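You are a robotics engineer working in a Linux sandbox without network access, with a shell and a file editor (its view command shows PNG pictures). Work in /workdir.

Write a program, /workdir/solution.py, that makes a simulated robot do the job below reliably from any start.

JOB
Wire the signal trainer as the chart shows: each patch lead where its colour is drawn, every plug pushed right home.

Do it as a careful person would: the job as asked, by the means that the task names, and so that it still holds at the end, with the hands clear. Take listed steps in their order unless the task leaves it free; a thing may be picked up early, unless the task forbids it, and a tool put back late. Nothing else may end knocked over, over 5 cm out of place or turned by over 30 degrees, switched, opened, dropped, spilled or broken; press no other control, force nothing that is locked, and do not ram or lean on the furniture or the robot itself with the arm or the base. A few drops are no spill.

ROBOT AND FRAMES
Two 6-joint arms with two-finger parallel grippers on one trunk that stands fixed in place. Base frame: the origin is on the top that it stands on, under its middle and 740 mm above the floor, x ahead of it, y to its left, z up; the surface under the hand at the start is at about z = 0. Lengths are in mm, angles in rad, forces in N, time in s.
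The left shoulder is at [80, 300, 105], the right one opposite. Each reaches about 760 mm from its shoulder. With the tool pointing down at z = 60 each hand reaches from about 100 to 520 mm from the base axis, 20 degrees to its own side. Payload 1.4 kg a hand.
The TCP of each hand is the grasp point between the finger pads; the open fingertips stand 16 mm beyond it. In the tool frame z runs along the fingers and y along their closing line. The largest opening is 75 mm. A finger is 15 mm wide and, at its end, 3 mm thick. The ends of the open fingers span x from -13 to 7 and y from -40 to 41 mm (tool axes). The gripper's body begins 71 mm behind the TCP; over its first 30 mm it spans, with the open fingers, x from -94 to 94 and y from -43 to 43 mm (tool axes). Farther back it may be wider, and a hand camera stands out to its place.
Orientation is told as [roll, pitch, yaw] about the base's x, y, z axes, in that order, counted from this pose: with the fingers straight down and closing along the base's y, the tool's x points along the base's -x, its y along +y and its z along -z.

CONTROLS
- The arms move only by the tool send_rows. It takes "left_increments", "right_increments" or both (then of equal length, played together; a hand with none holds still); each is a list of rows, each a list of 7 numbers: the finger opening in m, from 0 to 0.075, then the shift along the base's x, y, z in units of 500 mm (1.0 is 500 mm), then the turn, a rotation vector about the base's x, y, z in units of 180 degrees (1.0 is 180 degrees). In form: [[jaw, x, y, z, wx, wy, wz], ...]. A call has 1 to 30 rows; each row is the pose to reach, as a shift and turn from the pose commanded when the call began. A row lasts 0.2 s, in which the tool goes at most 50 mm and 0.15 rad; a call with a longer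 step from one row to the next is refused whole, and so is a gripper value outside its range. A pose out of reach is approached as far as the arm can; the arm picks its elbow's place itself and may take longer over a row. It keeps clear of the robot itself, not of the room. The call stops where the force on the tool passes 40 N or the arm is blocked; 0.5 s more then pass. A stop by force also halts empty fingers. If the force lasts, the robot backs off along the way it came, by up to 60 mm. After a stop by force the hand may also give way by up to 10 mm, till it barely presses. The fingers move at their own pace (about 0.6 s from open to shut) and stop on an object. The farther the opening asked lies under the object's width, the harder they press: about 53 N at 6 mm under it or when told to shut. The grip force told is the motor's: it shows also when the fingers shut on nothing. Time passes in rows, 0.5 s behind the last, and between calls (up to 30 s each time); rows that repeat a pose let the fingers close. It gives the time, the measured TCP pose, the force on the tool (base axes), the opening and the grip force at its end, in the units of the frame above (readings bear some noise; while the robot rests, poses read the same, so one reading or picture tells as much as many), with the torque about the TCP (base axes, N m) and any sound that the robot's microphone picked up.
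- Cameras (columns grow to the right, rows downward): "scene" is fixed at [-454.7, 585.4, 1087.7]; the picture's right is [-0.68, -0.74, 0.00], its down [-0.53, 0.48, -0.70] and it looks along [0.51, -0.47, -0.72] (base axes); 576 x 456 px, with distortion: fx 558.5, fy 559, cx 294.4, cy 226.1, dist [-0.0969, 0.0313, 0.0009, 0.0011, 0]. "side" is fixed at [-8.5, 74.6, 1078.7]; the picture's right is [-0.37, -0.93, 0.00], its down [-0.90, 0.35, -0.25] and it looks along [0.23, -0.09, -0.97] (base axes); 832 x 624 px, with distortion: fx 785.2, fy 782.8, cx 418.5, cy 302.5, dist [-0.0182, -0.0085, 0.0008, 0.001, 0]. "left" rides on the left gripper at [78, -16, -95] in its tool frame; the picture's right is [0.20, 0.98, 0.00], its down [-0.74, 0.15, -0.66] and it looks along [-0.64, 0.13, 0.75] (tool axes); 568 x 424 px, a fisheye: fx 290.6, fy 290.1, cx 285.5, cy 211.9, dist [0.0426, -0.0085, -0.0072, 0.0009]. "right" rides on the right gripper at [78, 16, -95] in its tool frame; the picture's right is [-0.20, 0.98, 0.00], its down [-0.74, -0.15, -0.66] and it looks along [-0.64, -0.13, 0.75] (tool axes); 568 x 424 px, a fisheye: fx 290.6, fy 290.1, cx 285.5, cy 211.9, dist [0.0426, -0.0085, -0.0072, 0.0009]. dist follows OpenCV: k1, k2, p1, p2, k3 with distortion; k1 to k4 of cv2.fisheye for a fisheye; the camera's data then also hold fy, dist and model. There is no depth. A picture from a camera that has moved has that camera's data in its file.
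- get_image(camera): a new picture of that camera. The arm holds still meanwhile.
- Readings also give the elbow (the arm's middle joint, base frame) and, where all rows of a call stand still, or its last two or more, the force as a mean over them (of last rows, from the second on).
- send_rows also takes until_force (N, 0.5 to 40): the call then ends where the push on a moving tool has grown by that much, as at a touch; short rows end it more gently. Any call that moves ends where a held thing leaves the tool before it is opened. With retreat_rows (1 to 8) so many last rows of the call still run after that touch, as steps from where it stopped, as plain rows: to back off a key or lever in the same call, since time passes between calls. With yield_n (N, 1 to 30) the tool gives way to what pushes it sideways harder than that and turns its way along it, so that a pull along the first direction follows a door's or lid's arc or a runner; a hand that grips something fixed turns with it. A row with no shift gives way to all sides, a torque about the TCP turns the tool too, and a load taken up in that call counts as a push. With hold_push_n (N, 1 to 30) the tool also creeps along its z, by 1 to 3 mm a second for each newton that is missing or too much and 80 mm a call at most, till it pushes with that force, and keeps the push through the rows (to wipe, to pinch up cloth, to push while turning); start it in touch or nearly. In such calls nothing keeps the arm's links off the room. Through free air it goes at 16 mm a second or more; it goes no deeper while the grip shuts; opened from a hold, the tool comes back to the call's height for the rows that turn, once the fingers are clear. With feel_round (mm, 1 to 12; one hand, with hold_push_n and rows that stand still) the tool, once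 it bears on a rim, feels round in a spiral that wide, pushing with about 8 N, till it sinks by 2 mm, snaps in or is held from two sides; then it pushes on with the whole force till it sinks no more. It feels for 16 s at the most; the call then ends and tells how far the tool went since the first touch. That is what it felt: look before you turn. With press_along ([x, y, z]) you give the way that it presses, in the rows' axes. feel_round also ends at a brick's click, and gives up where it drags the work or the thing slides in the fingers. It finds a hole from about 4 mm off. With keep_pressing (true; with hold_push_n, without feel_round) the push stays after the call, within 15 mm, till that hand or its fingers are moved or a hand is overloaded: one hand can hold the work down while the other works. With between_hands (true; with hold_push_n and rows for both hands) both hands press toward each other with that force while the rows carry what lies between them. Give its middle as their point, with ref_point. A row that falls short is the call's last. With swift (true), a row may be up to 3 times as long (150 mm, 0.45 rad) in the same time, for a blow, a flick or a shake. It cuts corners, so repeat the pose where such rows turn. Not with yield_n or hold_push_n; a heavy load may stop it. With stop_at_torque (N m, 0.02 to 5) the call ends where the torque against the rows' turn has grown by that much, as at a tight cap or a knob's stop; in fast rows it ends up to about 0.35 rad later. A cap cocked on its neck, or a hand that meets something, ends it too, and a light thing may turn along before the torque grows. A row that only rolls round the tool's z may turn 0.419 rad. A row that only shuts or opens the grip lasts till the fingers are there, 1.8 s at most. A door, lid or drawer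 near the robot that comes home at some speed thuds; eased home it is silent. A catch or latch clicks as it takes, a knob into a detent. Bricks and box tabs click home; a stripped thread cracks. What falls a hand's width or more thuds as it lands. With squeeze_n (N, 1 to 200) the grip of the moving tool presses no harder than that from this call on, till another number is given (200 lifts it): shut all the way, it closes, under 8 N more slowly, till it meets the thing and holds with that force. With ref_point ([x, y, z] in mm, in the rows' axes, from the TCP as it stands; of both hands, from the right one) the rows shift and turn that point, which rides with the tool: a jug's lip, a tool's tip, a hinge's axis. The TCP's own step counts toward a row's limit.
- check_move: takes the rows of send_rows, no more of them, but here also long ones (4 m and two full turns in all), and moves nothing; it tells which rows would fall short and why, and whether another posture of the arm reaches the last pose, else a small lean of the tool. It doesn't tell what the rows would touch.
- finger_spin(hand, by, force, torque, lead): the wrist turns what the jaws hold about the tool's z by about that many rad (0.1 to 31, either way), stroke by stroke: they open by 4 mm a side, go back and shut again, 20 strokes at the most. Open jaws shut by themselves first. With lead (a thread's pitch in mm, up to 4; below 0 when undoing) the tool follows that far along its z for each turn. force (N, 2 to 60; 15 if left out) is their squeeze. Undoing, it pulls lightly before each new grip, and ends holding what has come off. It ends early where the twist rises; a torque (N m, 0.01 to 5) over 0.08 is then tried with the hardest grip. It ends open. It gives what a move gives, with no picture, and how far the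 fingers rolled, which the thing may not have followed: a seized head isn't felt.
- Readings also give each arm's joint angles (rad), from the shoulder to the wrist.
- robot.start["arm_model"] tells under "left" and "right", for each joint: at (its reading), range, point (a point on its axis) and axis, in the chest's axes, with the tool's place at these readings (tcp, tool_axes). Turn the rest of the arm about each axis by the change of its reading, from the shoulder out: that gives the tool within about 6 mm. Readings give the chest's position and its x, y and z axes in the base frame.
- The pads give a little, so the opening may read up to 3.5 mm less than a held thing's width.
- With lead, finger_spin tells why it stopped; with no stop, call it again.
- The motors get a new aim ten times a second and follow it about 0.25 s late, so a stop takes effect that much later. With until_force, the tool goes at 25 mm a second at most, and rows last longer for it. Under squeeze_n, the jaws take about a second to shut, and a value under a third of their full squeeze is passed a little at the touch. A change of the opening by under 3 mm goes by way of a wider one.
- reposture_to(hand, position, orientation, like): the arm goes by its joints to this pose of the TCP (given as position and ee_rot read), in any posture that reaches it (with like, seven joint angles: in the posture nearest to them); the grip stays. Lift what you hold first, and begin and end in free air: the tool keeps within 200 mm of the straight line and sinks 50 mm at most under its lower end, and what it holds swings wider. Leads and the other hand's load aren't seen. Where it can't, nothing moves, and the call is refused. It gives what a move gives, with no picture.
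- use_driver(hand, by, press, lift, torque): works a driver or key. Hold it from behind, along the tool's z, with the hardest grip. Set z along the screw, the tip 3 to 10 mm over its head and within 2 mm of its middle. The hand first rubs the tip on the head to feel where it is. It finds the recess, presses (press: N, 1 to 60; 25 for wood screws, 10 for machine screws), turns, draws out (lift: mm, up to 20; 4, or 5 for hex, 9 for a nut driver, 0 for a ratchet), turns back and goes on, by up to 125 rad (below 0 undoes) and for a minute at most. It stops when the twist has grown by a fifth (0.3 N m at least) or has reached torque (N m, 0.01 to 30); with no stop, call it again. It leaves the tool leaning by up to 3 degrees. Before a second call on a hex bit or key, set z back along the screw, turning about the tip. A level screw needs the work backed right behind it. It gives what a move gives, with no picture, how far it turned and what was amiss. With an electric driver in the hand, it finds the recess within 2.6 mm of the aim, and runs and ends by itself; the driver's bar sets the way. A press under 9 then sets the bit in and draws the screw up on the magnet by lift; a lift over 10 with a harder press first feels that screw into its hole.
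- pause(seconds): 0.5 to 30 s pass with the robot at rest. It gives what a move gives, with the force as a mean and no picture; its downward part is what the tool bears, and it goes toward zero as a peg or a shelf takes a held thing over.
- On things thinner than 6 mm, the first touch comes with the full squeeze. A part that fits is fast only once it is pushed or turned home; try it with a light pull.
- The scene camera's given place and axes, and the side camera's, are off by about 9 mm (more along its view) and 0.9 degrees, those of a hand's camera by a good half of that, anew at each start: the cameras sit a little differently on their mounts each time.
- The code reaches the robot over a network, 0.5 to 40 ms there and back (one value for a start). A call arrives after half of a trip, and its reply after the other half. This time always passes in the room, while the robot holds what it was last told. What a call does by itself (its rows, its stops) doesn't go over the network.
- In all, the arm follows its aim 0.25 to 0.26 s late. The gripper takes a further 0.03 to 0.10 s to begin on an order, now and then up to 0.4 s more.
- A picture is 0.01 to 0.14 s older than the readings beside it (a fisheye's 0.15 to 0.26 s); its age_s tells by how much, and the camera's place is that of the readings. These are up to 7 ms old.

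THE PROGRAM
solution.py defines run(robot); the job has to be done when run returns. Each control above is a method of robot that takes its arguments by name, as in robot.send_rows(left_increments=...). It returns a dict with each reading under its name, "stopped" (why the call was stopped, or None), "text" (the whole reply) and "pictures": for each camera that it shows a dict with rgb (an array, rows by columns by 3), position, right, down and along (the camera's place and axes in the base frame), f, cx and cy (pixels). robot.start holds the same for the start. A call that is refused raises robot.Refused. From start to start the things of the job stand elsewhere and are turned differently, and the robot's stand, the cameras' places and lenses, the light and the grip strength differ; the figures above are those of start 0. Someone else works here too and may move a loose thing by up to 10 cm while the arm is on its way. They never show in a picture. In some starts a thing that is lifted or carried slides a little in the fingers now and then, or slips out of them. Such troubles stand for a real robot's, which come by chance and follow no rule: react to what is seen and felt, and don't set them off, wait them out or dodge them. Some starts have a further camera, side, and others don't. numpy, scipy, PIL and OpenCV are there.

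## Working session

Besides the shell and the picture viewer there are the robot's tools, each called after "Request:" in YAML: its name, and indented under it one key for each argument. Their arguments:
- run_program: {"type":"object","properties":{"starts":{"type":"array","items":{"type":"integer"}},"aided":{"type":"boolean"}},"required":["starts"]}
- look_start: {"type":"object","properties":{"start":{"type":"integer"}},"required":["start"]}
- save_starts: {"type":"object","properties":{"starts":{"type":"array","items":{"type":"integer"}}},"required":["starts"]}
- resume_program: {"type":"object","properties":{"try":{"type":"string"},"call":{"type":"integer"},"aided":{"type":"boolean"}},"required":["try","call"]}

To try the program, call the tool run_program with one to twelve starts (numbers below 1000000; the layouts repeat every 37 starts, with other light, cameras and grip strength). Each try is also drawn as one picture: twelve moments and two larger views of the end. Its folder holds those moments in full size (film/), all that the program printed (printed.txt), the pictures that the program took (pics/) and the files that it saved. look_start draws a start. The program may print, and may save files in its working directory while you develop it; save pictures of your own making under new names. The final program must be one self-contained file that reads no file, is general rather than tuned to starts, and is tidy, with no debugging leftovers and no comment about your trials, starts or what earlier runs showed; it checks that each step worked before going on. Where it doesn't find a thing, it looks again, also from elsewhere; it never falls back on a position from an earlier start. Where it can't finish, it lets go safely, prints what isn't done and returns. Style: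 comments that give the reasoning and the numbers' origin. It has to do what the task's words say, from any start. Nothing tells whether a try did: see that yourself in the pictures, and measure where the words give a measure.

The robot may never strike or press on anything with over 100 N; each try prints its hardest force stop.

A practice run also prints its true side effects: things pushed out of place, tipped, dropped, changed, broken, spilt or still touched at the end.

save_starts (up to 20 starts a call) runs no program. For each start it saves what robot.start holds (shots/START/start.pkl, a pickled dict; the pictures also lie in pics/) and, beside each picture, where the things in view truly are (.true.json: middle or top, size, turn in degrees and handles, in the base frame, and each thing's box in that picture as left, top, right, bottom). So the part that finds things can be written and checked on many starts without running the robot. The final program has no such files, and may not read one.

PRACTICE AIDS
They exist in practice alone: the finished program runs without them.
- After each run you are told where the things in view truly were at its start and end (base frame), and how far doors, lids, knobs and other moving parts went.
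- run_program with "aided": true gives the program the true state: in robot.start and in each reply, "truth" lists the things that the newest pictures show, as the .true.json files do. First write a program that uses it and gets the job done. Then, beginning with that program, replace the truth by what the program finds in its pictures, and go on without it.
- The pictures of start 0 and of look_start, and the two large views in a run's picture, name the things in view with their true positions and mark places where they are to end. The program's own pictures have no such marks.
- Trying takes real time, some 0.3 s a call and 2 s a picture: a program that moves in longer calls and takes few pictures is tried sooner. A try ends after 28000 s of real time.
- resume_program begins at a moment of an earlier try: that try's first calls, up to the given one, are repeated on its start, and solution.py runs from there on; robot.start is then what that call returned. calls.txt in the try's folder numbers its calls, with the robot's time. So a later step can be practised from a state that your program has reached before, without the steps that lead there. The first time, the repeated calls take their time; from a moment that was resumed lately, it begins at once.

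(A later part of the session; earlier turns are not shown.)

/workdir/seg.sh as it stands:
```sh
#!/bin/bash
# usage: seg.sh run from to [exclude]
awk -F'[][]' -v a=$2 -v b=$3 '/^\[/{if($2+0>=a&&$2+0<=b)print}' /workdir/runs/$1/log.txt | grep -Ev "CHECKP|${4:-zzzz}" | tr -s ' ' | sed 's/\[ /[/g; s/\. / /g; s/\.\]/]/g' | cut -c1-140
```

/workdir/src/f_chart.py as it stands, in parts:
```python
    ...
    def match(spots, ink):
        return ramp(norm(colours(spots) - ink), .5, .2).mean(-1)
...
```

Request:
run_program:
  starts: [0,1,2,4,5,8,9,11,18,19,24,25]
  aided: true

```text
start 0: the program ran to its end; ended at 2240 s after 2095 calls; force stops 0; side effects: yellow patch is still touched; picture: runs/037_start0/film.png
truly, at the start (base frame, mm): red patch lead middle [176.0, 173.0, 3.0]; red banana plug middle [140.0, 76.0, 6.0], turned -105.0 degrees; red banana plug middle [179.0, 69.0, 6.0], turned -107.0 degrees; green patch lead middle [174.0, -263.0, 3.0]; green banana plug middle [128.0, -171.0, 6.0], turned -65.0 degrees; green banana plug middle [166.0, -160.0, 6.0], turned -74.0 degrees; yellow patch lead middle [316.0, 271.0, 3.0]; yellow banana plug middle [323.0, 168.0, 6.0], turned -59.0 degrees; yellow banana plug middle [362.0, 178.0, 6.0], turned -78.0 degrees; white patch lead middle [393.0, -386.0, 4.0]; white banana plug middle [339.0, -294.0, 6.0], turned -90.0 degrees; white banana plug middle [378.0, -286.0, 6.0], turned 125.0 degrees; blue patch lead middle [456.0, 305.0, 3.0]; blue banana plug middle [407.0, 214.0, 6.0], turned -110.0 degrees; blue banana plug middle [445.0, 202.0, 6.0], turned -102.0 degrees; black patch lead middle [447.0, -365.0, 4.0]
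truly, at the end (base frame, mm): red patch lead middle [176.0, 173.0, 3.0]; red banana plug middle [140.0, 76.0, 6.0], turned -105.0 degrees; red banana plug middle [179.0, 69.0, 6.0], turned -107.0 degrees; green patch lead middle [335.0, -32.0, 77.0]; green banana plug middle [362.0, 10.0, 60.0], turned -82.0 degrees; green banana plug middle [296.0, -62.0, 60.0], turned -14.0 degrees; yellow patch lead middle [297.0, 22.0, 137.0]; yellow banana plug middle [295.0, 71.0, 60.0], turned 122.0 degrees; yellow banana plug middle [363.0, -25.0, 62.0], turned -157.0 degrees; white patch lead middle [393.0, -386.0, 4.0]; white banana plug middle [339.0, -294.0, 6.0], turned -90.0 degrees; white banana plug middle [378.0, -286.0, 6.0], turned 125.0 degrees; blue patch lead middle [456.0, 305.0, 3.0]; blue banana plug middle [407.0, 214.0, 6.0], turned -110.0 degrees; blue banana plug middle [445.0, 202.0, 6.0], turned -102.0 degrees; black patch lead middle [447.0, -365.0, 4.0]

start 1: the program ran to its end; ended at 1959 s after 1240 calls; force stops 1, the hardest at 40 N; side effects: none; picture: runs/037_start1/film.png
truly, at the start (base frame, mm): red patch lead middle [233.0, 291.0, 3.0]; red banana plug middle [213.0, 189.0, 6.0], turned -96.0 degrees; red banana plug middle [253.0, 189.0, 6.0], turned -98.0 degrees; green patch lead middle [181.0, -274.0, 3.0]; green banana plug middle [213.0, -176.0, 6.0], turned -110.0 degrees; green banana plug middle [248.0, -196.0, 6.0], turned -119.0 degrees; yellow patch lead middle [321.0, 248.0, 3.0]; yellow banana plug middle [301.0, 147.0, 6.0], turned -75.0 degrees; yellow banana plug middle [341.0, 147.0, 6.0], turned -93.0 degrees; white patch lead middle [303.0, -342.0, 3.0]; white banana plug middle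 [290.0, -240.0, 6.0], turned -84.0 degrees; white banana plug middle [330.0, -242.0, 6.0], turned -93.0 degrees; blue patch lead middle [408.0, 271.0, 3.0]; blue banana plug middle [389.0, 169.0, 6.0], turned -93.0 degrees; blue banana plug middle [429.0, 169.0, 6.0], turned -85.0 degrees; black patch lead middle [475.0, -384.0, 3.0]
truly, at the end (base frame, mm): red patch lead middle [330.0, 158.0, 22.0]; red banana plug middle [218.0, 159.0, 6.0], turned -30.0 degrees; red banana plug middle [396.0, 82.0, 58.0], turned 84.0 degrees; green patch lead middle [398.0, -22.0, 73.0]; green banana plug middle [419.0, 0.0, 60.0], turned 145.0 degrees; green banana plug middle [351.0, -71.0, 60.0], turned -21.0 degrees; yellow patch lead middle [284.0, 41.0, 60.0]; yellow banana plug middle [317.0, 108.0, 7.0], turned 116.0 degrees; yellow banana plug middle [352.0, 62.0, 60.0], turned -169.0 degrees; white patch lead middle [303.0, -342.0, 3.0]; white banana plug middle [290.0, -240.0, 6.0], turned -94.0 degrees; white banana plug middle [330.0, -242.0, 6.0], turned -93.0 degrees; blue patch lead middle [409.0, 271.0, 3.0]; blue banana plug middle [390.0, 170.0, 6.0], turned -159.0 degrees; blue banana plug middle [429.0, 169.0, 6.0], turned -78.0 degrees; black patch lead middle [475.0, -384.0, 3.0]

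start 2: the program ran to its end; ended at 1976 s after 1326 calls; force stops 0; side effects: none; picture: runs/037_start2/film.png
truly, at the start (base frame, mm): red patch lead middle [204.0, 151.0, 3.0]; red banana plug middle [164.0, 56.0, 6.0], turned -108.0 degrees; red banana plug middle [203.0, 48.0, 6.0], turned -110.0 degrees; green patch lead middle [171.0, -345.0, 3.0]; green banana plug middle [161.0, -242.0, 6.0], turned -86.0 degrees; green banana plug middle [201.0, -246.0, 6.0], turned -95.0 degrees; yellow patch lead middle [348.0, 257.0, 3.0]; yellow banana plug middle [338.0, 154.0, 6.0], turned -69.0 degrees; yellow banana plug middle [378.0, 158.0, 6.0], turned -88.0 degrees; white patch lead middle [332.0, -385.0, 3.0]; white banana plug middle [309.0, -284.0, 6.0], turned -79.0 degrees; white banana plug middle [349.0, -284.0, 6.0], turned -88.0 degrees; blue patch lead middle [420.0, 293.0, 3.0]; blue banana plug middle [409.0, 190.0, 6.0], turned -88.0 degrees; blue banana plug middle [449.0, 194.0, 6.0], turned -80.0 degrees; black patch lead middle [447.0, -393.0, 3.0]
truly, at the end (base frame, mm): red patch lead middle [400.0, 13.0, 101.0]; red banana plug middle [379.0, 84.0, 60.0], turned -33.0 degrees; red banana plug middle [328.0, -28.0, 60.0], turned 106.0 degrees; green patch lead middle [331.0, -7.0, 75.0]; green banana plug middle [333.0, -65.0, 60.0], turned 165.0 degrees; green banana plug middle [389.0, 15.0, 60.0], turned -74.0 degrees; yellow patch lead middle [258.0, 50.0, 53.0]; yellow banana plug middle [336.0, 37.0, 57.0], turned -129.0 degrees; yellow banana plug middle [314.0, 67.0, 61.0], turned -53.0 degrees; white patch lead middle [332.0, -385.0, 3.0]; white banana plug middle [309.0, -284.0, 6.0],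 turned -79.0 degrees; white banana plug middle [349.0, -284.0, 6.0], turned -88.0 degrees; blue patch lead middle [305.0, 108.0, 33.0]; blue banana plug middle [302.0, 24.0, 65.0], turned 156.0 degrees; blue banana plug middle [425.0, 162.0, 6.0], turned -66.0 degrees; black patch lead middle [447.0, -393.0, 3.0]

start 4: the program ran to its end; ended at 1948 s after 1387 calls; force stops 0; side effects: none; picture: runs/037_start4/film.png
truly, at the start (base frame, mm): red patch lead middle [109.0, -56.0, 3.0]; red banana plug middle [105.0, -159.0, 6.0], turned -87.0 degrees; red banana plug middle [144.0, -153.0, 6.0], turned -89.0 degrees; green patch lead middle [137.0, -552.0, 3.0]; green banana plug middle [78.0, -468.0, 6.0], turned -56.0 degrees; green banana plug middle [114.0, -452.0, 6.0], turned -65.0 degrees; yellow patch lead middle [318.0, 46.0, 3.0]; yellow banana plug middle [277.0, -49.0, 6.0], turned -87.0 degrees; yellow banana plug middle [316.0, -58.0, 6.0], turned -106.0 degrees; white patch lead middle [329.0, -615.0, 3.0]; white banana plug middle [265.0, -534.0, 6.0], turned -54.0 degrees; white banana plug middle [301.0, -516.0, 6.0], turned -63.0 degrees; blue patch lead middle [418.0, 31.0, 3.0]; blue banana plug middle [364.0, -57.0, 6.0], turned -113.0 degrees; blue banana plug middle [402.0, -71.0, 6.0], turned -105.0 degrees; black patch lead middle [401.0, -637.0, 3.0]
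truly, at the end (base frame, mm): red patch lead middle [291.0, -231.0, 85.0]; red banana plug middle [314.0, -179.0, 60.0], turned -156.0 degrees; red banana plug middle [247.0, -283.0, 60.0], turned -43.0 degrees; green patch lead middle [293.0, -263.0, 80.0]; green banana plug middle [247.0, -321.0, 60.0], turned 156.0 degrees; green banana plug middle [314.0, -249.0, 60.0], turned -169.0 degrees; yellow patch lead middle [313.0, -222.0, 87.0]; yellow banana plug middle [247.0, -188.0, 60.0], turned 28.0 degrees; yellow banana plug middle [314.0, -284.0, 60.0], turned -92.0 degrees; white patch lead middle [290.0, -420.0, 71.0]; white banana plug middle [248.0, -378.0, 60.0], turned 14.0 degrees; white banana plug middle [269.0, -356.0, 62.0], turned 80.0 degrees; blue patch lead middle [318.0, -277.0, 100.0]; blue banana plug middle [247.0, -226.0, 60.0], turned 71.0 degrees; blue banana plug middle [315.0, -389.0, 60.0], turned 138.0 degrees; black patch lead middle [324.0, -447.0, 56.0]

start 5: the program ran to its end; ended at 2203 s after 1670 calls; force stops 0; side effects: none; picture: runs/037_start5/film.png
truly, at the start (base frame, mm): red patch lead middle [244.0, 260.0, 3.0]; red banana plug middle [254.0, 156.0, 6.0], turned -79.0 degrees; red banana plug middle [292.0, 168.0, 6.0], turned -81.0 degrees; green patch lead middle [271.0, -393.0, 3.0]; green banana plug middle [232.0, -297.0, 6.0], turned -69.0 degrees; green banana plug middle [271.0, -290.0, 6.0], turned -78.0 degrees; yellow patch lead middle [378.0, 253.0, 3.0]; yellow banana plug middle [345.0, 155.0, 6.0], turned -82.0 degrees; yellow banana plug middle [385.0, 149.0, 6.0], turned -101.0 degrees; white patch lead middle [402.0, -358.0, 3.0]; white banana plug middle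 [342.0, -274.0, 6.0], turned -72.0 degrees; white banana plug middle [379.0, -257.0, 6.0], turned -93.0 degrees; blue patch lead middle [445.0, 270.0, 3.0]; blue banana plug middle [422.0, 170.0, 6.0], turned -95.0 degrees; blue banana plug middle [462.0, 169.0, 6.0], turned -87.0 degrees; black patch lead middle [426.0, -401.0, 4.0]
truly, at the end (base frame, mm): red patch lead middle [334.0, 10.0, 74.0]; red banana plug middle [337.0, -38.0, 60.0], turned -150.0 degrees; red banana plug middle [383.0, 77.0, 60.0], turned 149.0 degrees; green patch lead middle [340.0, -26.0, 84.0]; green banana plug middle [396.0, 8.0, 60.0], turned -80.0 degrees; green banana plug middle [344.0, -75.0, 60.0], turned 14.0 degrees; yellow patch lead middle [247.0, 47.0, 57.0]; yellow banana plug middle [323.0, 56.0, 60.0], turned 166.0 degrees; yellow banana plug middle [300.0, 12.0, 58.0], turned 142.0 degrees; white patch lead middle [401.0, -358.0, 3.0]; blue patch lead middle [273.0, -14.0, 105.0]; blue banana plug middle [322.0, -3.0, 60.0], turned -109.0 degrees; blue banana plug middle [326.0, 18.0, 60.0], turned -116.0 degrees; black patch lead middle [425.0, -395.0, 5.0]; black banana plug middle [433.0, -296.0, 6.0], turned 74.0 degrees; black banana plug middle [485.0, -305.0, 6.0], turned 51.0 degrees

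start 8: the program ran to its end; ended at 1912 s after 1273 calls; force stops 0; side effects: none; picture: runs/037_start8/film.png
truly, at the start (base frame, mm): red patch lead middle [113.0, -63.0, 3.0]; red banana plug middle [119.0, -167.0, 6.0], turned -81.0 degrees; red banana plug middle [158.0, -157.0, 6.0], turned -83.0 degrees; green patch lead middle [122.0, -591.0, 3.0]; green banana plug middle [113.0, -488.0, 6.0], turned -87.0 degrees; green banana plug middle [153.0, -492.0, 6.0], turned -96.0 degrees; yellow patch lead middle [289.0, -6.0, 3.0]; yellow banana plug middle [274.0, -109.0, 6.0], turned -72.0 degrees; yellow banana plug middle [314.0, -107.0, 6.0], turned -90.0 degrees; white patch lead middle [327.0, -688.0, 4.0]; white banana plug middle [283.0, -595.0, 6.0], turned -145.0 degrees; white banana plug middle [322.0, -584.0, 6.0], turned -169.0 degrees; blue patch lead middle [384.0, -41.0, 3.0]; blue banana plug middle [361.0, -141.0, 6.0], turned -94.0 degrees; blue banana plug middle [401.0, -142.0, 6.0], turned -86.0 degrees; black patch lead middle [374.0, -674.0, 3.0]
truly, at the end (base frame, mm): red patch lead middle [377.0, -310.0, 96.0]; red banana plug middle [374.0, -230.0, 60.0], turned 0.0 degrees; red banana plug middle [291.0, -322.0, 60.0], turned -8.0 degrees; green patch lead middle [355.0, -341.0, 80.0]; green banana plug middle [363.0, -299.0, 60.0], turned -83.0 degrees; green banana plug middle [286.0, -359.0, 60.0], turned 163.0 degrees; yellow patch lead middle [375.0, -266.0, 83.0]; yellow banana plug middle [357.0, -334.0, 60.0], turned -78.0 degrees; yellow banana plug middle [306.0, -228.0, 60.0], turned 9.0 degrees; white patch lead middle [321.0, -477.0, 64.0]; white banana plug middle [218.0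, -541.0, 9.0], turned -140.0 degrees; white banana plug middle [277.0, -416.0, 60.0], turned -176.0 degrees; blue patch lead middle [366.0, -329.0, 93.0]; blue banana plug middle [300.0, -266.0, 60.0], turned 61.0 degrees; blue banana plug middle [341.0, -438.0, 60.0], turned 97.0 degrees; black patch lead middle [326.0, -511.0, 36.0]

start 9: the program ran to its end; ended at 1565 s after 1069 calls; force stops 0; side effects: none; picture: runs/037_start9/film.png
truly, at the start (base frame, mm): red patch lead middle [272.0, -25.0, 3.0]; red banana plug middle [270.0, -128.0, 6.0], turned -85.0 degrees; red banana plug middle [310.0, -121.0, 6.0], turned -87.0 degrees; green patch lead middle [206.0, -569.0, 3.0]; green banana plug middle [184.0, -468.0, 6.0], turned -79.0 degrees; green banana plug middle [224.0, -467.0, 6.0], turned -88.0 degrees; yellow patch lead middle [384.0, -29.0, 3.0]; yellow banana plug middle [362.0, -131.0, 6.0], turned -76.0 degrees; yellow banana plug middle [402.0, -132.0, 6.0], turned -95.0 degrees; white patch lead middle [302.0, -635.0, 3.0]; white banana plug middle [308.0, -532.0, 6.0], turned -95.0 degrees; white banana plug middle [347.0, -542.0, 6.0], turned -104.0 degrees; blue patch lead middle [563.0, -22.0, 3.0]; blue banana plug middle [501.0, -104.0, 6.0], turned -119.0 degrees; blue banana plug middle [536.0, -122.0, 6.0], turned -111.0 degrees; black patch lead middle [487.0, -679.0, 3.0]
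truly, at the end (base frame, mm): red patch lead middle [475.0, -307.0, 99.0]; red banana plug middle [403.0, -330.0, 60.0], turned -159.0 degrees; red banana plug middle [471.0, -227.0, 60.0], turned 7.0 degrees; green patch lead middle [467.0, -354.0, 75.0]; green banana plug middle [471.0, -297.0, 60.0], turned 170.0 degrees; green banana plug middle [403.0, -368.0, 60.0], turned 167.0 degrees; yellow patch lead middle [473.0, -290.0, 81.0]; yellow banana plug middle [470.0, -332.0, 60.0], turned -173.0 degrees; yellow banana plug middle [404.0, -235.0, 60.0], turned 6.0 degrees; white patch lead middle [478.0, -432.0, 81.0]; white banana plug middle [470.0, -402.0, 60.0], turned -84.0 degrees; white banana plug middle [403.0, -425.0, 60.0], turned 101.0 degrees; blue patch lead middle [417.0, -369.0, 83.0]; blue banana plug middle [404.0, -273.0, 60.0], turned 78.0 degrees; blue banana plug middle [470.0, -437.0, 60.0], turned -29.0 degrees; black patch lead middle [449.0, -513.0, 76.0]
All leads are plugged in as the chart shows.

start 11: the program ran to its end; ended at 1971 s after 1338 calls; force stops 0; side effects: none; picture: runs/037_start11/film.png
truly, at the start (base frame, mm): red patch lead middle [324.0, -46.0, 3.0]; red banana plug middle [301.0, -147.0, 6.0], turned -97.0 degrees; red banana plug middle [341.0, -148.0, 6.0], turned -99.0 degrees; green patch lead middle [341.0, -675.0, 3.0]; green banana plug middle [288.0, -586.0, 6.0], turned -61.0 degrees; green banana plug middle [325.0, -573.0, 6.0], turned -70.0 degrees; yellow patch lead middle [430.0, -6.0, 3.0]; yellow banana plug middle [383.0, -98.0, 6.0], turned -90.0 degrees; yellow banana plug middle [421.0, -109.0, 6.0], turned -109.0 degrees; white patch lead middle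 [425.0, -657.0, 4.0]; white banana plug middle [391.0, -557.0, 6.0], turned -106.0 degrees; white banana plug middle [428.0, -557.0, 6.0], turned 133.0 degrees; blue patch lead middle [490.0, -73.0, 3.0]; blue banana plug middle [463.0, -173.0, 6.0], turned -97.0 degrees; blue banana plug middle [503.0, -176.0, 6.0], turned -89.0 degrees; black patch lead middle [474.0, -671.0, 4.0]
truly, at the end (base frame, mm): red patch lead middle [384.0, -300.0, 92.0]; red banana plug middle [316.0, -326.0, 60.0], turned -152.0 degrees; red banana plug middle [374.0, -218.0, 60.0], turned 11.0 degrees; green patch lead middle [383.0, -315.0, 72.0]; green banana plug middle [380.0, -287.0, 60.0], turned -1.0 degrees; green banana plug middle [319.0, -364.0, 60.0], turned 168.0 degrees; yellow patch lead middle [375.0, -245.0, 85.0]; yellow banana plug middle [308.0, -232.0, 60.0], turned 12.0 degrees; yellow banana plug middle [382.0, -322.0, 62.0], turned -160.0 degrees; white patch lead middle [303.0, -516.0, 21.0]; white banana plug middle [407.0, -503.0, 8.0], turned 93.0 degrees; blue patch lead middle [371.0, -336.0, 108.0]; blue banana plug middle [311.0, -270.0, 60.0], turned 76.0 degrees; blue banana plug middle [392.0, -427.0, 60.0], turned 98.0 degrees; black patch lead middle [336.0, -485.0, 62.0]; black banana plug middle [395.0, -462.0, 60.0], turned -168.0 degrees

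start 18: the program ran to its end; ended at 2081 s after 1438 calls; force stops 0; side effects: none; picture: runs/037_start18/film.png
truly, at the start (base frame, mm): red patch lead middle [238.0, 268.0, 3.0]; red banana plug middle [228.0, 164.0, 6.0], turned -90.0 degrees; red banana plug middle [268.0, 168.0, 6.0], turned -92.0 degrees; green patch lead middle [277.0, -361.0, 3.0]; green banana plug middle [230.0, -269.0, 6.0], turned -65.0 degrees; green banana plug middle [269.0, -258.0, 6.0], turned -74.0 degrees; yellow patch lead middle [311.0, 253.0, 3.0]; yellow banana plug middle [332.0, 151.0, 6.0], turned -52.0 degrees; yellow banana plug middle [369.0, 167.0, 6.0], turned -71.0 degrees; white patch lead middle [374.0, -373.0, 3.0]; white banana plug middle [348.0, -272.0, 6.0], turned -77.0 degrees; white banana plug middle [388.0, -270.0, 6.0], turned -86.0 degrees; blue patch lead middle [455.0, 260.0, 3.0]; blue banana plug middle [411.0, 166.0, 6.0], turned -107.0 degrees; blue banana plug middle [450.0, 157.0, 6.0], turned -99.0 degrees; black patch lead middle [441.0, -367.0, 3.0]
truly, at the end (base frame, mm): red patch lead middle [358.0, 22.0, 76.0]; red banana plug middle [351.0, -34.0, 63.0], turned -168.0 degrees; red banana plug middle [427.0, 63.0, 60.0], turned 152.0 degrees; green patch lead middle [361.0, -28.0, 74.0]; green banana plug middle [421.0, -7.0, 60.0], turned -93.0 degrees; green banana plug middle [347.0, -72.0, 60.0], turned -5.0 degrees; yellow patch lead middle [361.0, -17.0, 75.0]; yellow banana plug middle [360.0, 60.0, 60.0], turned 104.0 degrees; yellow banana plug middle [417.0, -42.0, 60.0], turned -105.0 degrees; white patch lead middle [374.0, -373.0, 3.0]; white banana plug middle [348.0, -272.0, 6.0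], turned -78.0 degrees; white banana plug middle [388.0, -271.0, 6.0], turned -83.0 degrees; blue patch lead middle [322.0, -15.0, 80.0]; blue banana plug middle [356.0, 23.0, 60.0], turned 108.0 degrees; blue banana plug middle [350.0, 9.0, 75.0], turned -178.0 degrees; black patch lead middle [359.0, -123.0, 105.0]

start 19: the program ran to its end; ended at 1992 s after 1415 calls; force stops 0; side effects: none; picture: runs/037_start19/film.png
truly, at the start (base frame, mm): red patch lead middle [115.0, -81.0, 3.0]; red banana plug middle [89.0, -181.0, 6.0], turned -99.0 degrees; red banana plug middle [129.0, -183.0, 6.0], turned -101.0 degrees; green patch lead middle [71.0, -556.0, 3.0]; green banana plug middle [93.0, -455.0, 6.0], turned -104.0 degrees; green banana plug middle [130.0, -471.0, 6.0], turned -113.0 degrees; yellow patch lead middle [281.0, -25.0, 3.0]; yellow banana plug middle [287.0, -129.0, 6.0], turned -60.0 degrees; yellow banana plug middle [326.0, -119.0, 6.0], turned -79.0 degrees; white patch lead middle [248.0, -678.0, 3.0]; white banana plug middle [261.0, -575.0, 6.0], turned -99.0 degrees; white banana plug middle [299.0, -588.0, 6.0], turned -108.0 degrees; blue patch lead middle [389.0, -14.0, 3.0]; blue banana plug middle [369.0, -116.0, 6.0], turned -93.0 degrees; blue banana plug middle [409.0, -116.0, 6.0], turned -85.0 degrees; black patch lead middle [401.0, -543.0, 3.0]
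truly, at the end (base frame, mm): red patch lead middle [303.0, -321.0, 112.0]; red banana plug middle [231.0, -346.0, 60.0], turned -143.0 degrees; red banana plug middle [298.0, -242.0, 60.0], turned 22.0 degrees; green patch lead middle [245.0, -309.0, 83.0]; green banana plug middle [298.0, -312.0, 60.0], turned -6.0 degrees; green banana plug middle [231.0, -384.0, 60.0], turned 136.0 degrees; yellow patch lead middle [310.0, -275.0, 88.0]; yellow banana plug middle [231.0, -251.0, 60.0], turned 54.0 degrees; yellow banana plug middle [298.0, -347.0, 60.0], turned 94.0 degrees; white patch lead middle [234.0, -437.0, 95.0]; white banana plug middle [231.0, -441.0, 60.0], turned 177.0 degrees; white banana plug middle [288.0, -426.0, 70.0], turned -8.0 degrees; blue patch lead middle [284.0, -361.0, 108.0]; blue banana plug middle [231.0, -289.0, 60.0], turned 72.0 degrees; blue banana plug middle [298.0, -452.0, 60.0], turned -91.0 degrees; black patch lead middle [248.0, -515.0, 60.0]

start 24: the program ran to its end; ended at 1968 s after 1329 calls; force stops 0; side effects: none; picture: runs/037_start24/film.png
truly, at the start (base frame, mm): red patch lead middle [100.0, -99.0, 3.0]; red banana plug middle [142.0, -194.0, 6.0], turned -61.0 degrees; red banana plug middle [175.0, -171.0, 6.0], turned -63.0 degrees; green patch lead middle [136.0, -548.0, 3.0]; green banana plug middle [118.0, -446.0, 6.0], turned -81.0 degrees; green banana plug middle [158.0, -447.0, 6.0], turned -90.0 degrees; yellow patch lead middle [326.0, 24.0, 3.0]; yellow banana plug middle [289.0, -72.0, 6.0], turned -85.0 degrees; yellow banana plug middle [328.0, -79.0, 6.0], turned -103.0 degrees; white patch lead middle [342.0, -599.0, 4.0]; white banana plug middle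 [285.0, -513.0, 6.0], turned 47.0 degrees; white banana plug middle [324.0, -496.0, 6.0], turned -4.0 degrees; blue patch lead middle [384.0, 8.0, 3.0]; blue banana plug middle [370.0, -94.0, 6.0], turned -90.0 degrees; blue banana plug middle [410.0, -92.0, 6.0], turned -82.0 degrees; black patch lead middle [358.0, -630.0, 4.0]
truly, at the end (base frame, mm): red patch lead middle [321.0, -207.0, 82.0]; red banana plug middle [351.0, -162.0, 60.0], turned -160.0 degrees; red banana plug middle [287.0, -268.0, 60.0], turned 9.0 degrees; green patch lead middle [340.0, -242.0, 77.0]; green banana plug middle [353.0, -232.0, 60.0], turned 21.0 degrees; green banana plug middle [288.0, -306.0, 60.0], turned 173.0 degrees; yellow patch lead middle [298.0, -233.0, 84.0]; yellow banana plug middle [284.0, -173.0, 60.0], turned 22.0 degrees; yellow banana plug middle [354.0, -267.0, 60.0], turned 180.0 degrees; white patch lead middle [318.0, -359.0, 82.0]; white banana plug middle [290.0, -363.0, 60.0], turned 15.0 degrees; white banana plug middle [335.0, -348.0, 61.0], turned 147.0 degrees; blue patch lead middle [359.0, -264.0, 79.0]; blue banana plug middle [286.0, -211.0, 60.0], turned 69.0 degrees; blue banana plug middle [357.0, -373.0, 60.0], turned 115.0 degrees; black patch lead middle [293.0, -413.0, 73.0]

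start 25: the program ran to its end; ended at 1906 s after 1287 calls; force stops 1, the hardest at 40 N; side effects: none; picture: runs/037_start25/film.png
truly, at the start (base frame, mm): red patch lead middle [172.0, -236.0, 3.0]; red banana plug middle [212.0, -331.0, 6.0], turned -62.0 degrees; red banana plug middle [246.0, -309.0, 6.0], turned -64.0 degrees; green patch lead middle [210.0, -642.0, 3.0]; green banana plug middle [215.0, -538.0, 6.0], turned -94.0 degrees; green banana plug middle [254.0, -548.0, 6.0], turned -104.0 degrees; yellow patch lead middle [380.0, -61.0, 3.0]; yellow banana plug middle [364.0, -163.0, 6.0], turned -73.0 degrees; yellow banana plug middle [404.0, -162.0, 6.0], turned -91.0 degrees; white patch lead middle [348.0, -707.0, 3.0]; white banana plug middle [366.0, -605.0, 6.0], turned -102.0 degrees; white banana plug middle [403.0, -620.0, 6.0], turned -111.0 degrees; blue patch lead middle [446.0, -75.0, 3.0]; blue banana plug middle [440.0, -178.0, 6.0], turned -85.0 degrees; blue banana plug middle [480.0, -173.0, 6.0], turned -77.0 degrees; black patch lead middle [488.0, -720.0, 3.0]
truly, at the end (base frame, mm): red patch lead middle [437.0, -372.0, 89.0]; red banana plug middle [381.0, -377.0, 63.0], turned 2.0 degrees; red banana plug middle [402.0, -371.0, 63.0], turned 95.0 degrees; green patch lead middle [407.0, -344.0, 79.0]; green banana plug middle [472.0, -348.0, 60.0], turned -126.0 degrees; green banana plug middle [397.0, -409.0, 60.0], turned 166.0 degrees; yellow patch lead middle [477.0, -333.0, 78.0]; yellow banana plug middle [468.0, -382.0, 60.0], turned -158.0 degrees; yellow banana plug middle [414.0, -278.0, 60.0], turned 0.0 degrees; white patch lead middle [443.0, -411.0, 115.0]; white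 banana plug middle [389.0, -466.0, 60.0], turned -177.0 degrees; white banana plug middle [459.0, -451.0, 60.0], turned 90.0 degrees; blue patch lead middle [465.0, -385.0, 94.0]; blue banana plug middle [409.0, -315.0, 60.0], turned 66.0 degrees; blue banana plug middle [454.0, -486.0, 60.0], turned -140.0 degrees; black patch lead middle [387.0, -488.0, 96.0]
truly, parts that move: white spares box right side turns from 90 (shut) to 0 (open) degrees: -0 at the start, -0 to -0 on the way, -0 at the end; white spares box right front ear turns from 90 (shut) to 0 (open) degrees: -0 at the start, -0 to -0 on the way, -0 at the end
```

```bash
cd /workdir; python3 sm.py 037 2>&1 | cut -c1-900
```

```text
0: gre11R@51✓ gre2R@110✓ yel8L@167✓ yel3L@211.✓ PROUD yellow 3 POP st.✓ PROUD yellow 3 POP st.✓ PROUD yellow 3 POP st.✓ SNAG@347 UNHOOK 0 SNAG@357 SNAG@361 UNHOOK 0 SNAG@365 SNAG@369 UNHOOK 1 SNAG@373 SNAG@377 UNHOOK 2 SNAG@381 SNAG@385 UNHOOK 3 SNAG@387 SNAG@389 !lost SNAG@399 UNHOOK 0 SNAG@401 SNAG@403 UNHOOK 1 SNAG@405 SNAG@407 UNHOOK 2 SNAG@409 SNAG@411 UNHOOK 3 SNAG@413 SNAG@415 SNAG@417 UNHOOK 0 SNAG@419 SNAG@421 UNHOOK 1 SNAG@423 SNAG@425 UNHOOK 2 SNAG@427 SNAG@429 UNHOOK 3 SNAG@431 SNAG@433 SNAG@435 UNHOOK 0 SNAG@437 SNAG@439 UNHOOK 1 SNAG@441 SNAG@443 UNHOOK 2 SNAG@445 SNAG@447 UNHOOK 3 SNAG@449 SNAG@451 SNAG@453 UNHOOK 0 SNAG@455 SNAG@457 UNHOOK 1 SNAG@459 SNAG@461 UNHOOK 2 SNAG@463 SNAG@465 UNHOOK 3 SNAG@467 SNAG@469 SNAG@471 UNHOOK 0 SNAG@473 SNAG@475 UNHOOK 1 SNAG@477 SNAG@479 UNHOOK 2 SNAG@481 SNAG@483 UNHOOK 3 SNAG@485 SNAG@487 SNAG@489 UNHOOK 0 SNAG@491 SNAG@493 UNHOOK 1 
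1: gre11R@53. st. st. st. st !slip gre11R@200. st !slip MV@296 gre11R@310.✓ gre2L@397. st. st. st. st. st. st !nogo gre2R@613.✓ yel8L@687✓ MV@737 yel3R@767 SNAG@781 !heldup yel3R@818. st. st. st FORCE@917. st.. st. st !nogo MV@1045 !missed REHANG yellow EXAM@1077 BUG@1082 !BUG MV@1096 !missed red0L@1121. st !slip red0L@1197 SNAG@1228 !heldup CAP 2
2: gre11R@48. st. st. st. st !slip gre11R@208✓ gre2R@267✓ yel8L@328. st !slip yel8L@398✓ !lost REHANG yellow EXAM@543 BUG@548 !BUG !lost !lost !lost red10L@826. st..✓ red0L@923..✓ blu9L@994. st. st. st. st. st. st !nogo blu9L@1204. st. st. st !slip CAP 4
4: gre11R@28 !grip gre11R@83✓ gre2R@138. st✓ yel8R@240✓ yel3R@284✓ red10R@336✓ red0R@402✓ SNAG@473 UNHOOK 0 SNAG@478 blu9R@483✓ SNAG@536 UNHOOK 0 blu6R@549✓ bla7R@603. st.✓ MV@689 !missed MV@718 !missed SNAG@735 UNHOOK 0 SNAG@747 UNHOOK 1 SNAG@752 SNAG@757 UNHOOK 2 !noget REHANG black EXAM@812 BUG@816 !BUG !noget whi12R@852. st !slip whi12R@930✓ !lost REHANG white EXAM@1075 BUG@1080 !BUG !lost !lost !lost CAP 8
5: gre11R@49. st✓ gre2R@140..✓ PROUD green 2 POP st✓ yel8L@231✓ yel3L@277 !noway yel3L@319 !noway MV@378 yel3L@392 !noturn REHANG yellow EXAM@459 BUG@463 !BUG yel8L@478... st.. POP st !slip red0L@605..✓ red10L@679..✓ blu9L@758. st.. st !slip blu9L@873✓ !lost REHANG blue EXAM@1024 BUG@1028 !BUG !lost SNAG@1252 SNAG@1256 UNHOOK 0 SNAG@1267 UNHOOK 1 !lost !lost SNAG@1288 bla7R@1294 SNAG@1308 !heldup SNAG@1322 UNHOOK 0 SNAG@1326 SNAG@1330 UNHOOK 1 SNAG@1334 SNAG@1336 UNHOOK 2 SNAG@1338 SNAG@1340 UNHOOK 3 SNAG@1347 SNAG@1349 UNHOOK 0 SNAG@1355 UNHOOK 1 SNAG@1360 UNHOOK 2 SNAG@1362 UNHOOK 3 SNAG@1364 SNAG@1366 UNHOOK 0 SNAG@1368 UNHOOK 1 SNAG@1370 SNAG@1372 UNHOOK 2 SNAG@1374 UNHOOK 3 SNAG@1376 SNAG@1378 UNHOOK 0 SNAG@1380 UNHOOK 1 SNAG@1382 SNAG@1384 UNHOOK 2 SNAG@1386 UNHOOK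 3 SNAG@1388 SNAG@1390 UNHOOK 0 SNAG@1392 UNHOOK 1 SNAG@1394 SNAG@1396 UNHOOK 2 SNAG@1398 UNHOOK 3 SNAG@1400 SNAG@1402 
8: gre11R@28✓ gre2R@75 !noturn gre2R@139✓ yel8R@207✓ yel3R@252✓ red10R@300✓ red0R@351✓ blu9R@396✓ blu6R@444.✓ bla7R@501✓ bla13R@545. st. st. st. st. st. st !nogo bla13R@788 !noturn bla13R@900 MV@912 bla13R@925. st. st. st. st. st. st !nogo REHANG black EXAM@1148 BUG@1153 !BUG MV@1177 bla13R@1195 !slip whi12R@1232✓ CAP 9
9: gre11R@26✓ gre2R@73.✓ yel8R@138✓ yel3R@184. st. st.. st. st✓ red0R@379✓ red10R@442✓ blu9R@496✓ blu6R@547. st..✓ bla7R@656... st✓ bla13R@754 !noturn bla13R@821 !noway bla13R@882✓ whi12R@928✓ whi5R@976✓ EXAM@1066 DONE 12 t 1560.2
11: gre11R@27.✓ gre2R@93✓ yel8R@145✓ yel3R@194✓ red0R@257✓ red10R@304✓ blu9R@355✓ blu6R@404. st !slip blu6R@530✓ bla7R@588✓ MV@645 bla13R@667. st !slip bla13R@762. st !slip bla13R@904 !lost REHANG black EXAM@1032 BUG@1036 !BUG MV@1135 bla13R@1196 SNAG@1210 SNAG@1214 SNAG@1218 MV@1258 bla7R@1322 !grip CAP 8
18: gre11R@51..✓ gre2R@130✓ yel8L@187✓ yel3L@233 !grip yel3L@298 !grip MV@363 yel3L@377✓ red0L@425✓ red10L@483. st.✓ blu9L@581.. st. st. st.. st✓ MV@772 blu6R@805 !grip blu6R@869 !grip MV@933 blu6R@948 !grip REHANG blue EXAM@1026 BUG@1030 !BUG blu9R@1047. st... st. st !slip bla7R@1218. st. st !slip bla7R@1325. st. st.✓ CAP 7
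19: gre11R@28✓ gre2R@76✓ yel8R@131✓ yel3R@179✓ red0R@231✓ red10R@286✓ blu9R@335✓ blu6R@385✓ bla7R@437✓ MV@534 bla13R@560✓ whi12R@611✓ whi5R@666. st !slip !lost REHANG white EXAM@835 BUG@839 !BUG !lost !lost !noget !lost SNAG@1260 SNAG@1266 SNAG@1271 !lost !lost CAP 10
24: gre11R@28✓ gre2R@80.✓ PROUD green 2 POP st.✓ PROUD green 2 POP st..✓ PROUD green 2 POP st. st✓ yel8R@270✓ MV@322 yel3R@341✓ red10R@398✓ MV@444 red0R@463.✓ blu9R@529✓ blu6R@578✓ bla7R@627✓ bla13R@675 !noway MV@735 bla13R@756✓ whi12R@808. st✓ whi5R@901. st !slip !lost REHANG white EXAM@1092 EXAM@1153 RESEAT 5 BUG@1157 !BUG REHANG white EXAM@1181 EXAM@1235 RESEAT 5 BUG@1239 !BUG !lost CAP 11
25: gre11R@26✓ MV@73 gre2R@93 !grip MV@158 gre2R@179✓ yel8R@240✓ yel3R@285.✓ red10R@344. st !slip red10R@416.✓ PROUD red 10 POP st. FORCE@499 st !slip red0R@529 !grip MV@595 red10R@615... st✓ !noget REHANG red EXAM@733 BUG@735 !BUG !noget !noget !noget blu9R@786✓ blu6R@832 !noway blu6R@874.✓ MV@939 !down MV@967 bla13R@984✓ bla7R@1033✓ SNAG@1085 UNHOOK 0 MV@1100 !down MV@1126 !down MV@1153 whi12R@1166✓ whi5R@1219✓ !noget !noget CAP 10
{'lost': 27, 'slip': 19, 'nogo': 5, 'heldup': 3, 'missed': 4, 'BUG': 13, 'grip': 9, 'noget': 9, 'noway': 5, 'noturn': 4, 'down': 3}
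```

```bash
cd /workdir && grep -h -A14 "\] BUG" runs/037_start1/log.txt | tail -12; ./seg.sh 037_start1 70 135 "travel|plans"; echo; ./seg.sh 037_start2 68 100 "travel|plans"
```

```text
                ~~~~~~~~~~~~~~~~~^^^^^^^^^^^^^^^^^^^^^^^^
  File "/workdir/src/h_job.py", line 394, in sight_socket
    DBG.sight(self, view, placed, socket, mouth)  #DBG
    ~~~~~~~~~^^^^^^^^^^^^^^^^^^^^^^^^^^^^^^^^^^^
  File "/workdir/dev.py", line 116, in sight
    arm=view.arm; t,M=arm.camera(); R=loc.R@M.T; p=loc.t-R@t; tip=p+R@held_tip(arm.held)
                                                                      ~~~~~~~~^^^^^^^^^^
  File "/workdir/src/e_bench.py", line 19, in held_tip
    middle, axes = held_plug(grip)
                   ~~~~~~~~~^^^^^^
  File "/workdir/src/e_bench.py", line 15, in held_plug
    return grip[..., :3], turn(1, grip[..., 3] - np.pi / 2)
[70] pivot 2 1.0 short 3.36 -0.78 11.8 3.6
[71] pivot 4 1.67 short -1.7 -0.38 11.8 3.8
[72] pivot 6 1.33 short 3.13 0.16 12.0 4.0
[73] pivot 7 1.96 short -0.7 0.03 12.0 3.9
[74] pivot 8 1.82 short 0.12 1.01 12.0 3.7
[75] pivoted at [-112 -153 88.5] wound, spare [-57.8 275 ]
[76] held [8.5 0 19.3] 20 -> [7.9 -0.5 17.1] 14 sc 48 far 49@14 w 11.8 truth [10.1 -1.5 13.2] 12
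[82] hover [2.1 0.7 3.1] side -180.61 wound, spare [49.3 275 ]
[83] held [7.9 -0.5 17.1] 14 -> [7.2 -0.5 17.3] 14 sc 62 far 60@16 w 10.9 truth [10.4 0.8 12.9] 11
[83] sight 11 tip-hole [2.6 -0.8 22.8] mouth-kin [-0.3 0.9 0.2]
[86] peck 0.27 [-1.6 -1.8 -5.6] [-1.7 -2 4.7]
[87] press 10 [-2.3 -1.7 -6.3] [4.1 3.1 14.1] 
[90] sway 5.87
[91] press 12 [-2.2 -8.2 -6.4] [4.2 2.2 14.3] 
[92] press 14 [-2.3 -8.4 -6.7] [4.2 3 16.9] 
[93] press 16 [-2.2 -8.1 -6.8] [3.2 3.1 18.8] 
[94] press 18 [-2.1 -8.4 -7.1] [2.2 1.6 19.3] 
[95] press 20 [-2.6 -8.3 -7.4] [1.4 0.7 21.4] 
[97] STUCK (np.float64(75.0), 4)
[100] sway 13.59
[101] pull 0.0 1.05 [-0.8 0.4 -3.7]
[102] pull 0.0 0.85 [-1.1 -0.1 -3.6]
[103] pull 4.0 -7.39 [0.1 0.4 -4.6]
[103] == STIR 18
[104] stroke [16.7 6.6 0 ] end [6.1 -0.7 3.8] [6.8 4 2.6]
[105] stroke [-16.7 -6.6 0 ] end [-5.5 -4.2 8.2] [-7.5 -4.7 -4 ]
[106] stroke [-6.6 16.7 0 ] end [-0.8 3.2 2.1] [5.9 5.7 2.9]
[107] stroke [6.6 -16.7 0 ] end [-0.1 -6.6 3.1] [-4 -3.8 -4 ]
[109] held [7.2 -0.5 17.3] 14 -> [7.3 -0.7 17.2] 12 sc 49 far 50@22 w 10.9 truth [10.1 0.1 12.5] 11
[109] sight 11 tip-hole [0.7 -0.8 11.9] mouth-kin [-0.5 0.9 -0.2]
[112] peck 0.52 [-1.3 -0.7 -5.6] [-5.8 -4 2.6]
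[113] press 10 [-2.8 0.4 -6.3] [-0.2 0.4 11.2] 
[116] sway 6.26
[117] press 12 [-4.3 -3.6 -6.4] [0.3 -0.4 12.4] 
[118] press 14 [-4.4 -3.4 -6.8] [3.3 0.9 18.5] 
[119] press 16 [-4.5 -3.5 -7 ] [-0.2 -1.3 18.2] 
[120] press 18 [-4.7 -3.5 -7.2] [1.1 0.4 21.9] 
[121] press 20 [-4.3 -3.5 -7.9] [0.4 0 24.2] 
[123] STUCK (np.float64(75.0), 3)
[126] sway 20.31
[127] pull 0.0 -4.82 [-5.6 -3.6 -4.2]
[127] == STIR 26
[128] stroke [25.8 -3.4 0 ] end [3.7 2.4 -1.1] [8.5 3.9 2.6]
[129] stroke [-25.8 3.4 0 ] end [-4.3 0.2 6.3] [-7.8 -4.2 -3.9]
[130] stroke [3.4 25.8 0 ] end [2 5.4 1.3] [6.1 7.3 3 ]
[131] stroke [-3.4 -25.8 0 ] end [-2.6 -3.1 5.6] [-6.4 -5.3 -4 ]
[133] held [7.3 -0.7 17.2] 12 -> [7.3 -0.8 17.9] 14 sc 54 far 57@22 w 10.9 truth [10.3 0.8 12.4] 12
[133] sight 11 tip-hole [-2.2 1.1 7.1] mouth-kin [-0.4 1 -0.3]

[68] pivoted at [-138.6 -126 88.3] wound, spare [59.9 275 ]
[69] held [8.3 0 19.2] 20 -> [6.5 -1.2 15.6] 16 sc 47 far 49@16 w 11.7 truth [11 2.9 14.2] 16
[74] hover [1.5 -1.4 -0.2] side -186.83 wound, spare [57.8 275 ]
[75] held [6.5 -1.2 15.6] 16 -> [5.8 -1.6 16.2] 17 sc 59 far 57@18 w 10.8 truth [12.9 4.5 10.9] 18
[75] sight 11 tip-hole [2 -2.5 19.2] mouth-kin [-0.4 0.7 0.3]
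[82] peck 0.89 [-1.5 -2 -4.4] [-3 -4.1 4.3]
[83] press 10 [-1.6 -2.3 -5.3] [2.6 2.2 15.5] 
[86] sway 2.79
[87] press 12 [-1.8 -6.3 -5.1] [2.2 1.3 14.8] 
[88] press 14 [-1.8 -6.4 -5.5] [1.8 1.9 17.9] 
[89] press 16 [-2.1 -6.2 -6.1] [1.8 1.9 20.8] 
[90] press 18 [-2.7 -6.9 -6.7] [1 1.6 21.9] 
[91] press 20 [-3.2 -7 -7.6] [-0.1 0.6 22.2] 
[93] STUCK (np.float64(75.0), 2)
[96] sway 15.9
[97] pull 0.0 -0.47 [-0.9 -1.8 -4.2]
[98] pull 0.0 -0.59 [-0.5 -2.3 -3.8]
[99] pull 4.0 -6.12 [0.9 0.6 -3.4]
[99] == STIR 18
[100] stroke [17.3 4.9 0 ] end [4.3 -0.4 1.4] [6.3 3.6 1.6]
```

```bash
cd /workdir && cat > t46.py <<'E'
import glob,re,sys,numpy as np
# each peck: depth, depth after press, sway, outcome
for d in sorted(glob.glob(f'runs/{sys.argv[1]}_start*'),key=lambda d:int(d.split('start')[1])):
    if sys.argv[2:] and d.split('start')[1] not in sys.argv[2:]: continue
    o=''
    for l in open(d+'/log.txt'):
        m=re.match(r'\[(\d+)\] *(.*)',l)
        if not m: continue
        n,t=m.groups(); V=[np.array(x.split(),float) for x in re.findall(r'\[([-\d\. ]+)\]',t)]
        if t.startswith('== PLAN') or t.startswith('== RESEAT'):
            if o.count('|')>1 or '!' in o and '|' in o: print(o)
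            o=d.split('start')[1]+' '+''.join(t.split()[2:4])+'@'+n
        elif t.startswith('peck'): o+=' |%.0f'%-V[0][2]
        elif t.startswith('press 10'): o+='>%.0f'%-V[0][2]
        elif t.startswith('press 20'): o+='>>%.0f'%-V[0][2]
        elif t.startswith('sway'): o+=' s%.0f'%float(t.split()[1])
        elif t.startswith('STUCK'): z=re.findall(r'float64\(([\d\.]+)\)',t); o+=' z%s'%(z[0][:-2] if z else '?')
        elif t.startswith('heard snap'): o+='✓'
        elif t.startswith('== PROUD'): o+='P'
        elif t.startswith('SETBACK') and '!' not in o: o+=' !'+t[17:26]+'@'+n
    if o.count('|')>1 or '!' in o and '|' in o: print(o)
E
python3 t46.py 037 | cut -c1-230
```

```text
0 yellow3@211 |2>7 s1✓P |12>14✓P |12>14✓>>18P |5>6 s8 |7>14✓ !red plug @393
1 green11@53 |6>6 s6>>7 z75 s14 |6>6 s6>>8 z75 s20 |6>6 s3>>8 z75 s19 |7>8>>9 z75 s3>>36 z56 !slipped f@187
1 green11@200 |4>5 s4>>8 z75 s3>>36 z59 !slipped f@265
1 green11@310 |6>7 s9 |5>5 s6✓>>23
1 green2@397 |11>24>>30 z60 s24 |24>29>>32 z59 s16 |7>23>>31 z60 s24 |9>25>>34 z59 s27 |25>32>>34 z59 s24 |17>31>>34 z59 s22 !did not g@576
1 green2@613 |2>2 s16 |5>13✓
1 yellow3@818 |9>23>>27 z61 s14 |11>21>>25 z61 s17 |18>22>>24 z63 s25 |8>23>>28 z59 s18 |1>1 |10>22>>32 z59 s23 |5>20>>33 z59 s28 !did not g@1009
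1 red0@1121 |6>6 s2>>10 z75 s6>>38 z58 !slipped f@1182
2 green11@48 |4>5 s3>>8 z75 s16 |5>6 s5>>8 z75 s22 |5>6 s4>>9 z75 s7 |6>6 s1>>9 z75 s2>>26 z56 !slipped f@195
2 yellow8@328 |4>4 s2>>6 z75 s5>>35 z56 !slipped f@385
2 yellow8@398 |4>6 s3>>17✓ !yellow pl@517
2 red10@826 |6>7 s3>>8 z75 s10 |6>7 s15 |4>4 s9 |3>9✓
2 red0@923 |6>7 s21 |5>5 s11 |8>13✓
2 blue9@994 |4>4 s4>>6 z75 s6>>5 z64 |14>18>>31 z57 s5>>36 z58 |10>21>>24 z67 s10 |18>21>>24 z68 s18 |10>20>>23 z69 s15 |16>22>>25 z68 s14 !did not g@1182
2 blue9@1204 |4>5 s3>>8 z75 s11 |4>5 s4>>9 z75 s8 |5>5 s2>>9 z75 s3>>40 z63 !slipped f@1321
4 green2@138 |4>5 s1>>7 z75 s4>>7 z75 |7>9>>16 z66 s1✓>>21
4 black7@603 |4>4 s3>>10 z? s12 |3>4 s16 |8✓>17 !rs missed@698
4 white12@852 |2>2 s4>>8 z75 s3>>36 z57 !slipped f@916
4 white12@930 |8>13✓ !white plu@1054
5 green11@49 |6>6 s2>>7 z75 s12 |6>13>>16 z66 s2✓
5 green2@140 |3>4 s19 |5>12✓P |2>3 s2✓
5 yellow8@478 |-12>-14 |-10>-10 |0>1 |0>0 |4>6 s5>>14 z60 s5>>9 z60 !slipped f@591
5 red0@605 |4>6 s10 |3>4 s7 |7>14✓
5 red10@679 |-0>-0 |2>2 s18 |5>10✓>>21
5 blue9@758 |2>3 s5>>6 z75 s18 |3>4 s9 |2>3 s4>>3 z75 s7>>21 z58 !slipped f@859
5 blue9@873 |9>14✓ !blue plug@987
8 blue6@444 |-3>-3 |8>12✓
8 black13@545 |7>8>>11 z? s4>>12 z? |8>9>>11 z? s4>>11 z? |8>8>>12 z? s6>>11 z? |12>13>>17 z? s3>>18 z? |8>9>>10 z? s14 |9>10>>14 z? s8 !did not g@748
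8 black13@925 |10>14>>15 z? s8 |8>12>>12 z? s8 |10>11>>11 z? s10 |10>12>>12 z? s7 |8>12>>12 z? s6>>15 z? |8>15>>16 z? s7 !did not g@1109
9 green2@73 |4>5 s9 |6>14✓
9 yellow3@184 |7>13>>18 z62 s3>>18 z62 |6>12>>18 z63 s3>>18 z63 |2>2 |5>12>>18 z62 s3>>18 z62 |3>10>>16 z63 s3>>19 z62 |6>13✓
9 blue6@547 |7>8>>10 z75 s30 |7>7 s16 |5>5 s14 |8>13>>17 z65 s3✓
9 black7@656 |3>4 s15 |2>2 s11 |1>2 s13 |11>12✓
11 green11@27 |2>2 |6>12✓
11 blue6@404 |6>6 s3>>8 z75 s3>>31 z56 !slipped f@488
11 black13@667 |6>7 s2>>11 z? s3>>39 z? !slipped f@734
11 black13@762 |4>4 s2>>6 z75 s3>>35 z68 !slipped f@826
18 green11@51 |6>7 s10 |4>5 s10 |3>4 s7✓
18 red10@483 |12>15>>19 z62 s2>>21 z62 |3>4 s15 |9>14✓>>22
18 blue9@581 |5>5 s11 |3>4 s5>>18 z66 s3>>19 z64 |6>12>>18 z63 s2>>17 z65 |7>13>>18 z63 s3>>19 z63 |3>4 s11 |3>4 s13 |11>14✓
18 blue9@1047 |-14>8>>20 z60 s3>>22 z60 |-2>0 |-0>2 |-1>1 |1>4 s3>>14 z60 s4>>9 z60 !slipped f@1204
18 black7@1218 |5>5 s5>>6 z? s12 |6>6 s6>>8 z? s3>>26 z? !slipped f@1306
18 black7@1325 |5>6 s3>>7 z? s19 |6>6 s5>>8 z? s19 |6>7 s10 |8>14>>17 z? s3✓
19 white5@666 |3>4 s6>>7 z75 s4>>39 z74 !slipped f@735
24 green2@80 |4>4 s2✓P |4>4 s2>>23 z62 s2✓P |3>4 s12 |3>4 s2✓P |3>3 s3>>9 z75 s3>>15 z66 |6>12✓
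24 red0@463 |6>7 s9 |8>14✓
24 white12@808 |5>5 s2>>8 z75 s13 |10>16>>22 z65 s2✓
24 white5@901 |4>4 s3>>9 z75 s2>>34 z62 !slipped f@963
25 yellow3@285 |0>1 |5>9✓
25 red10@344 |5>5 s5>>11 z75 s2>>38 z57 !slipped f@403
25 red10@416 |6>11✓P |2>2 s5>>3 z75 s6>>31 z63 !slipped f@509
25 red10@615 |0>1 |1>2 |0>1 |8>12✓ !lug lies @706
25 blue6@874 |5>6 s12 |7>14✓ !rs came d@947
25 black7@1033 |6>13✓ !rs came d@1104
25 white5@1219 |5>11✓>>20 !lug lies @1270
```

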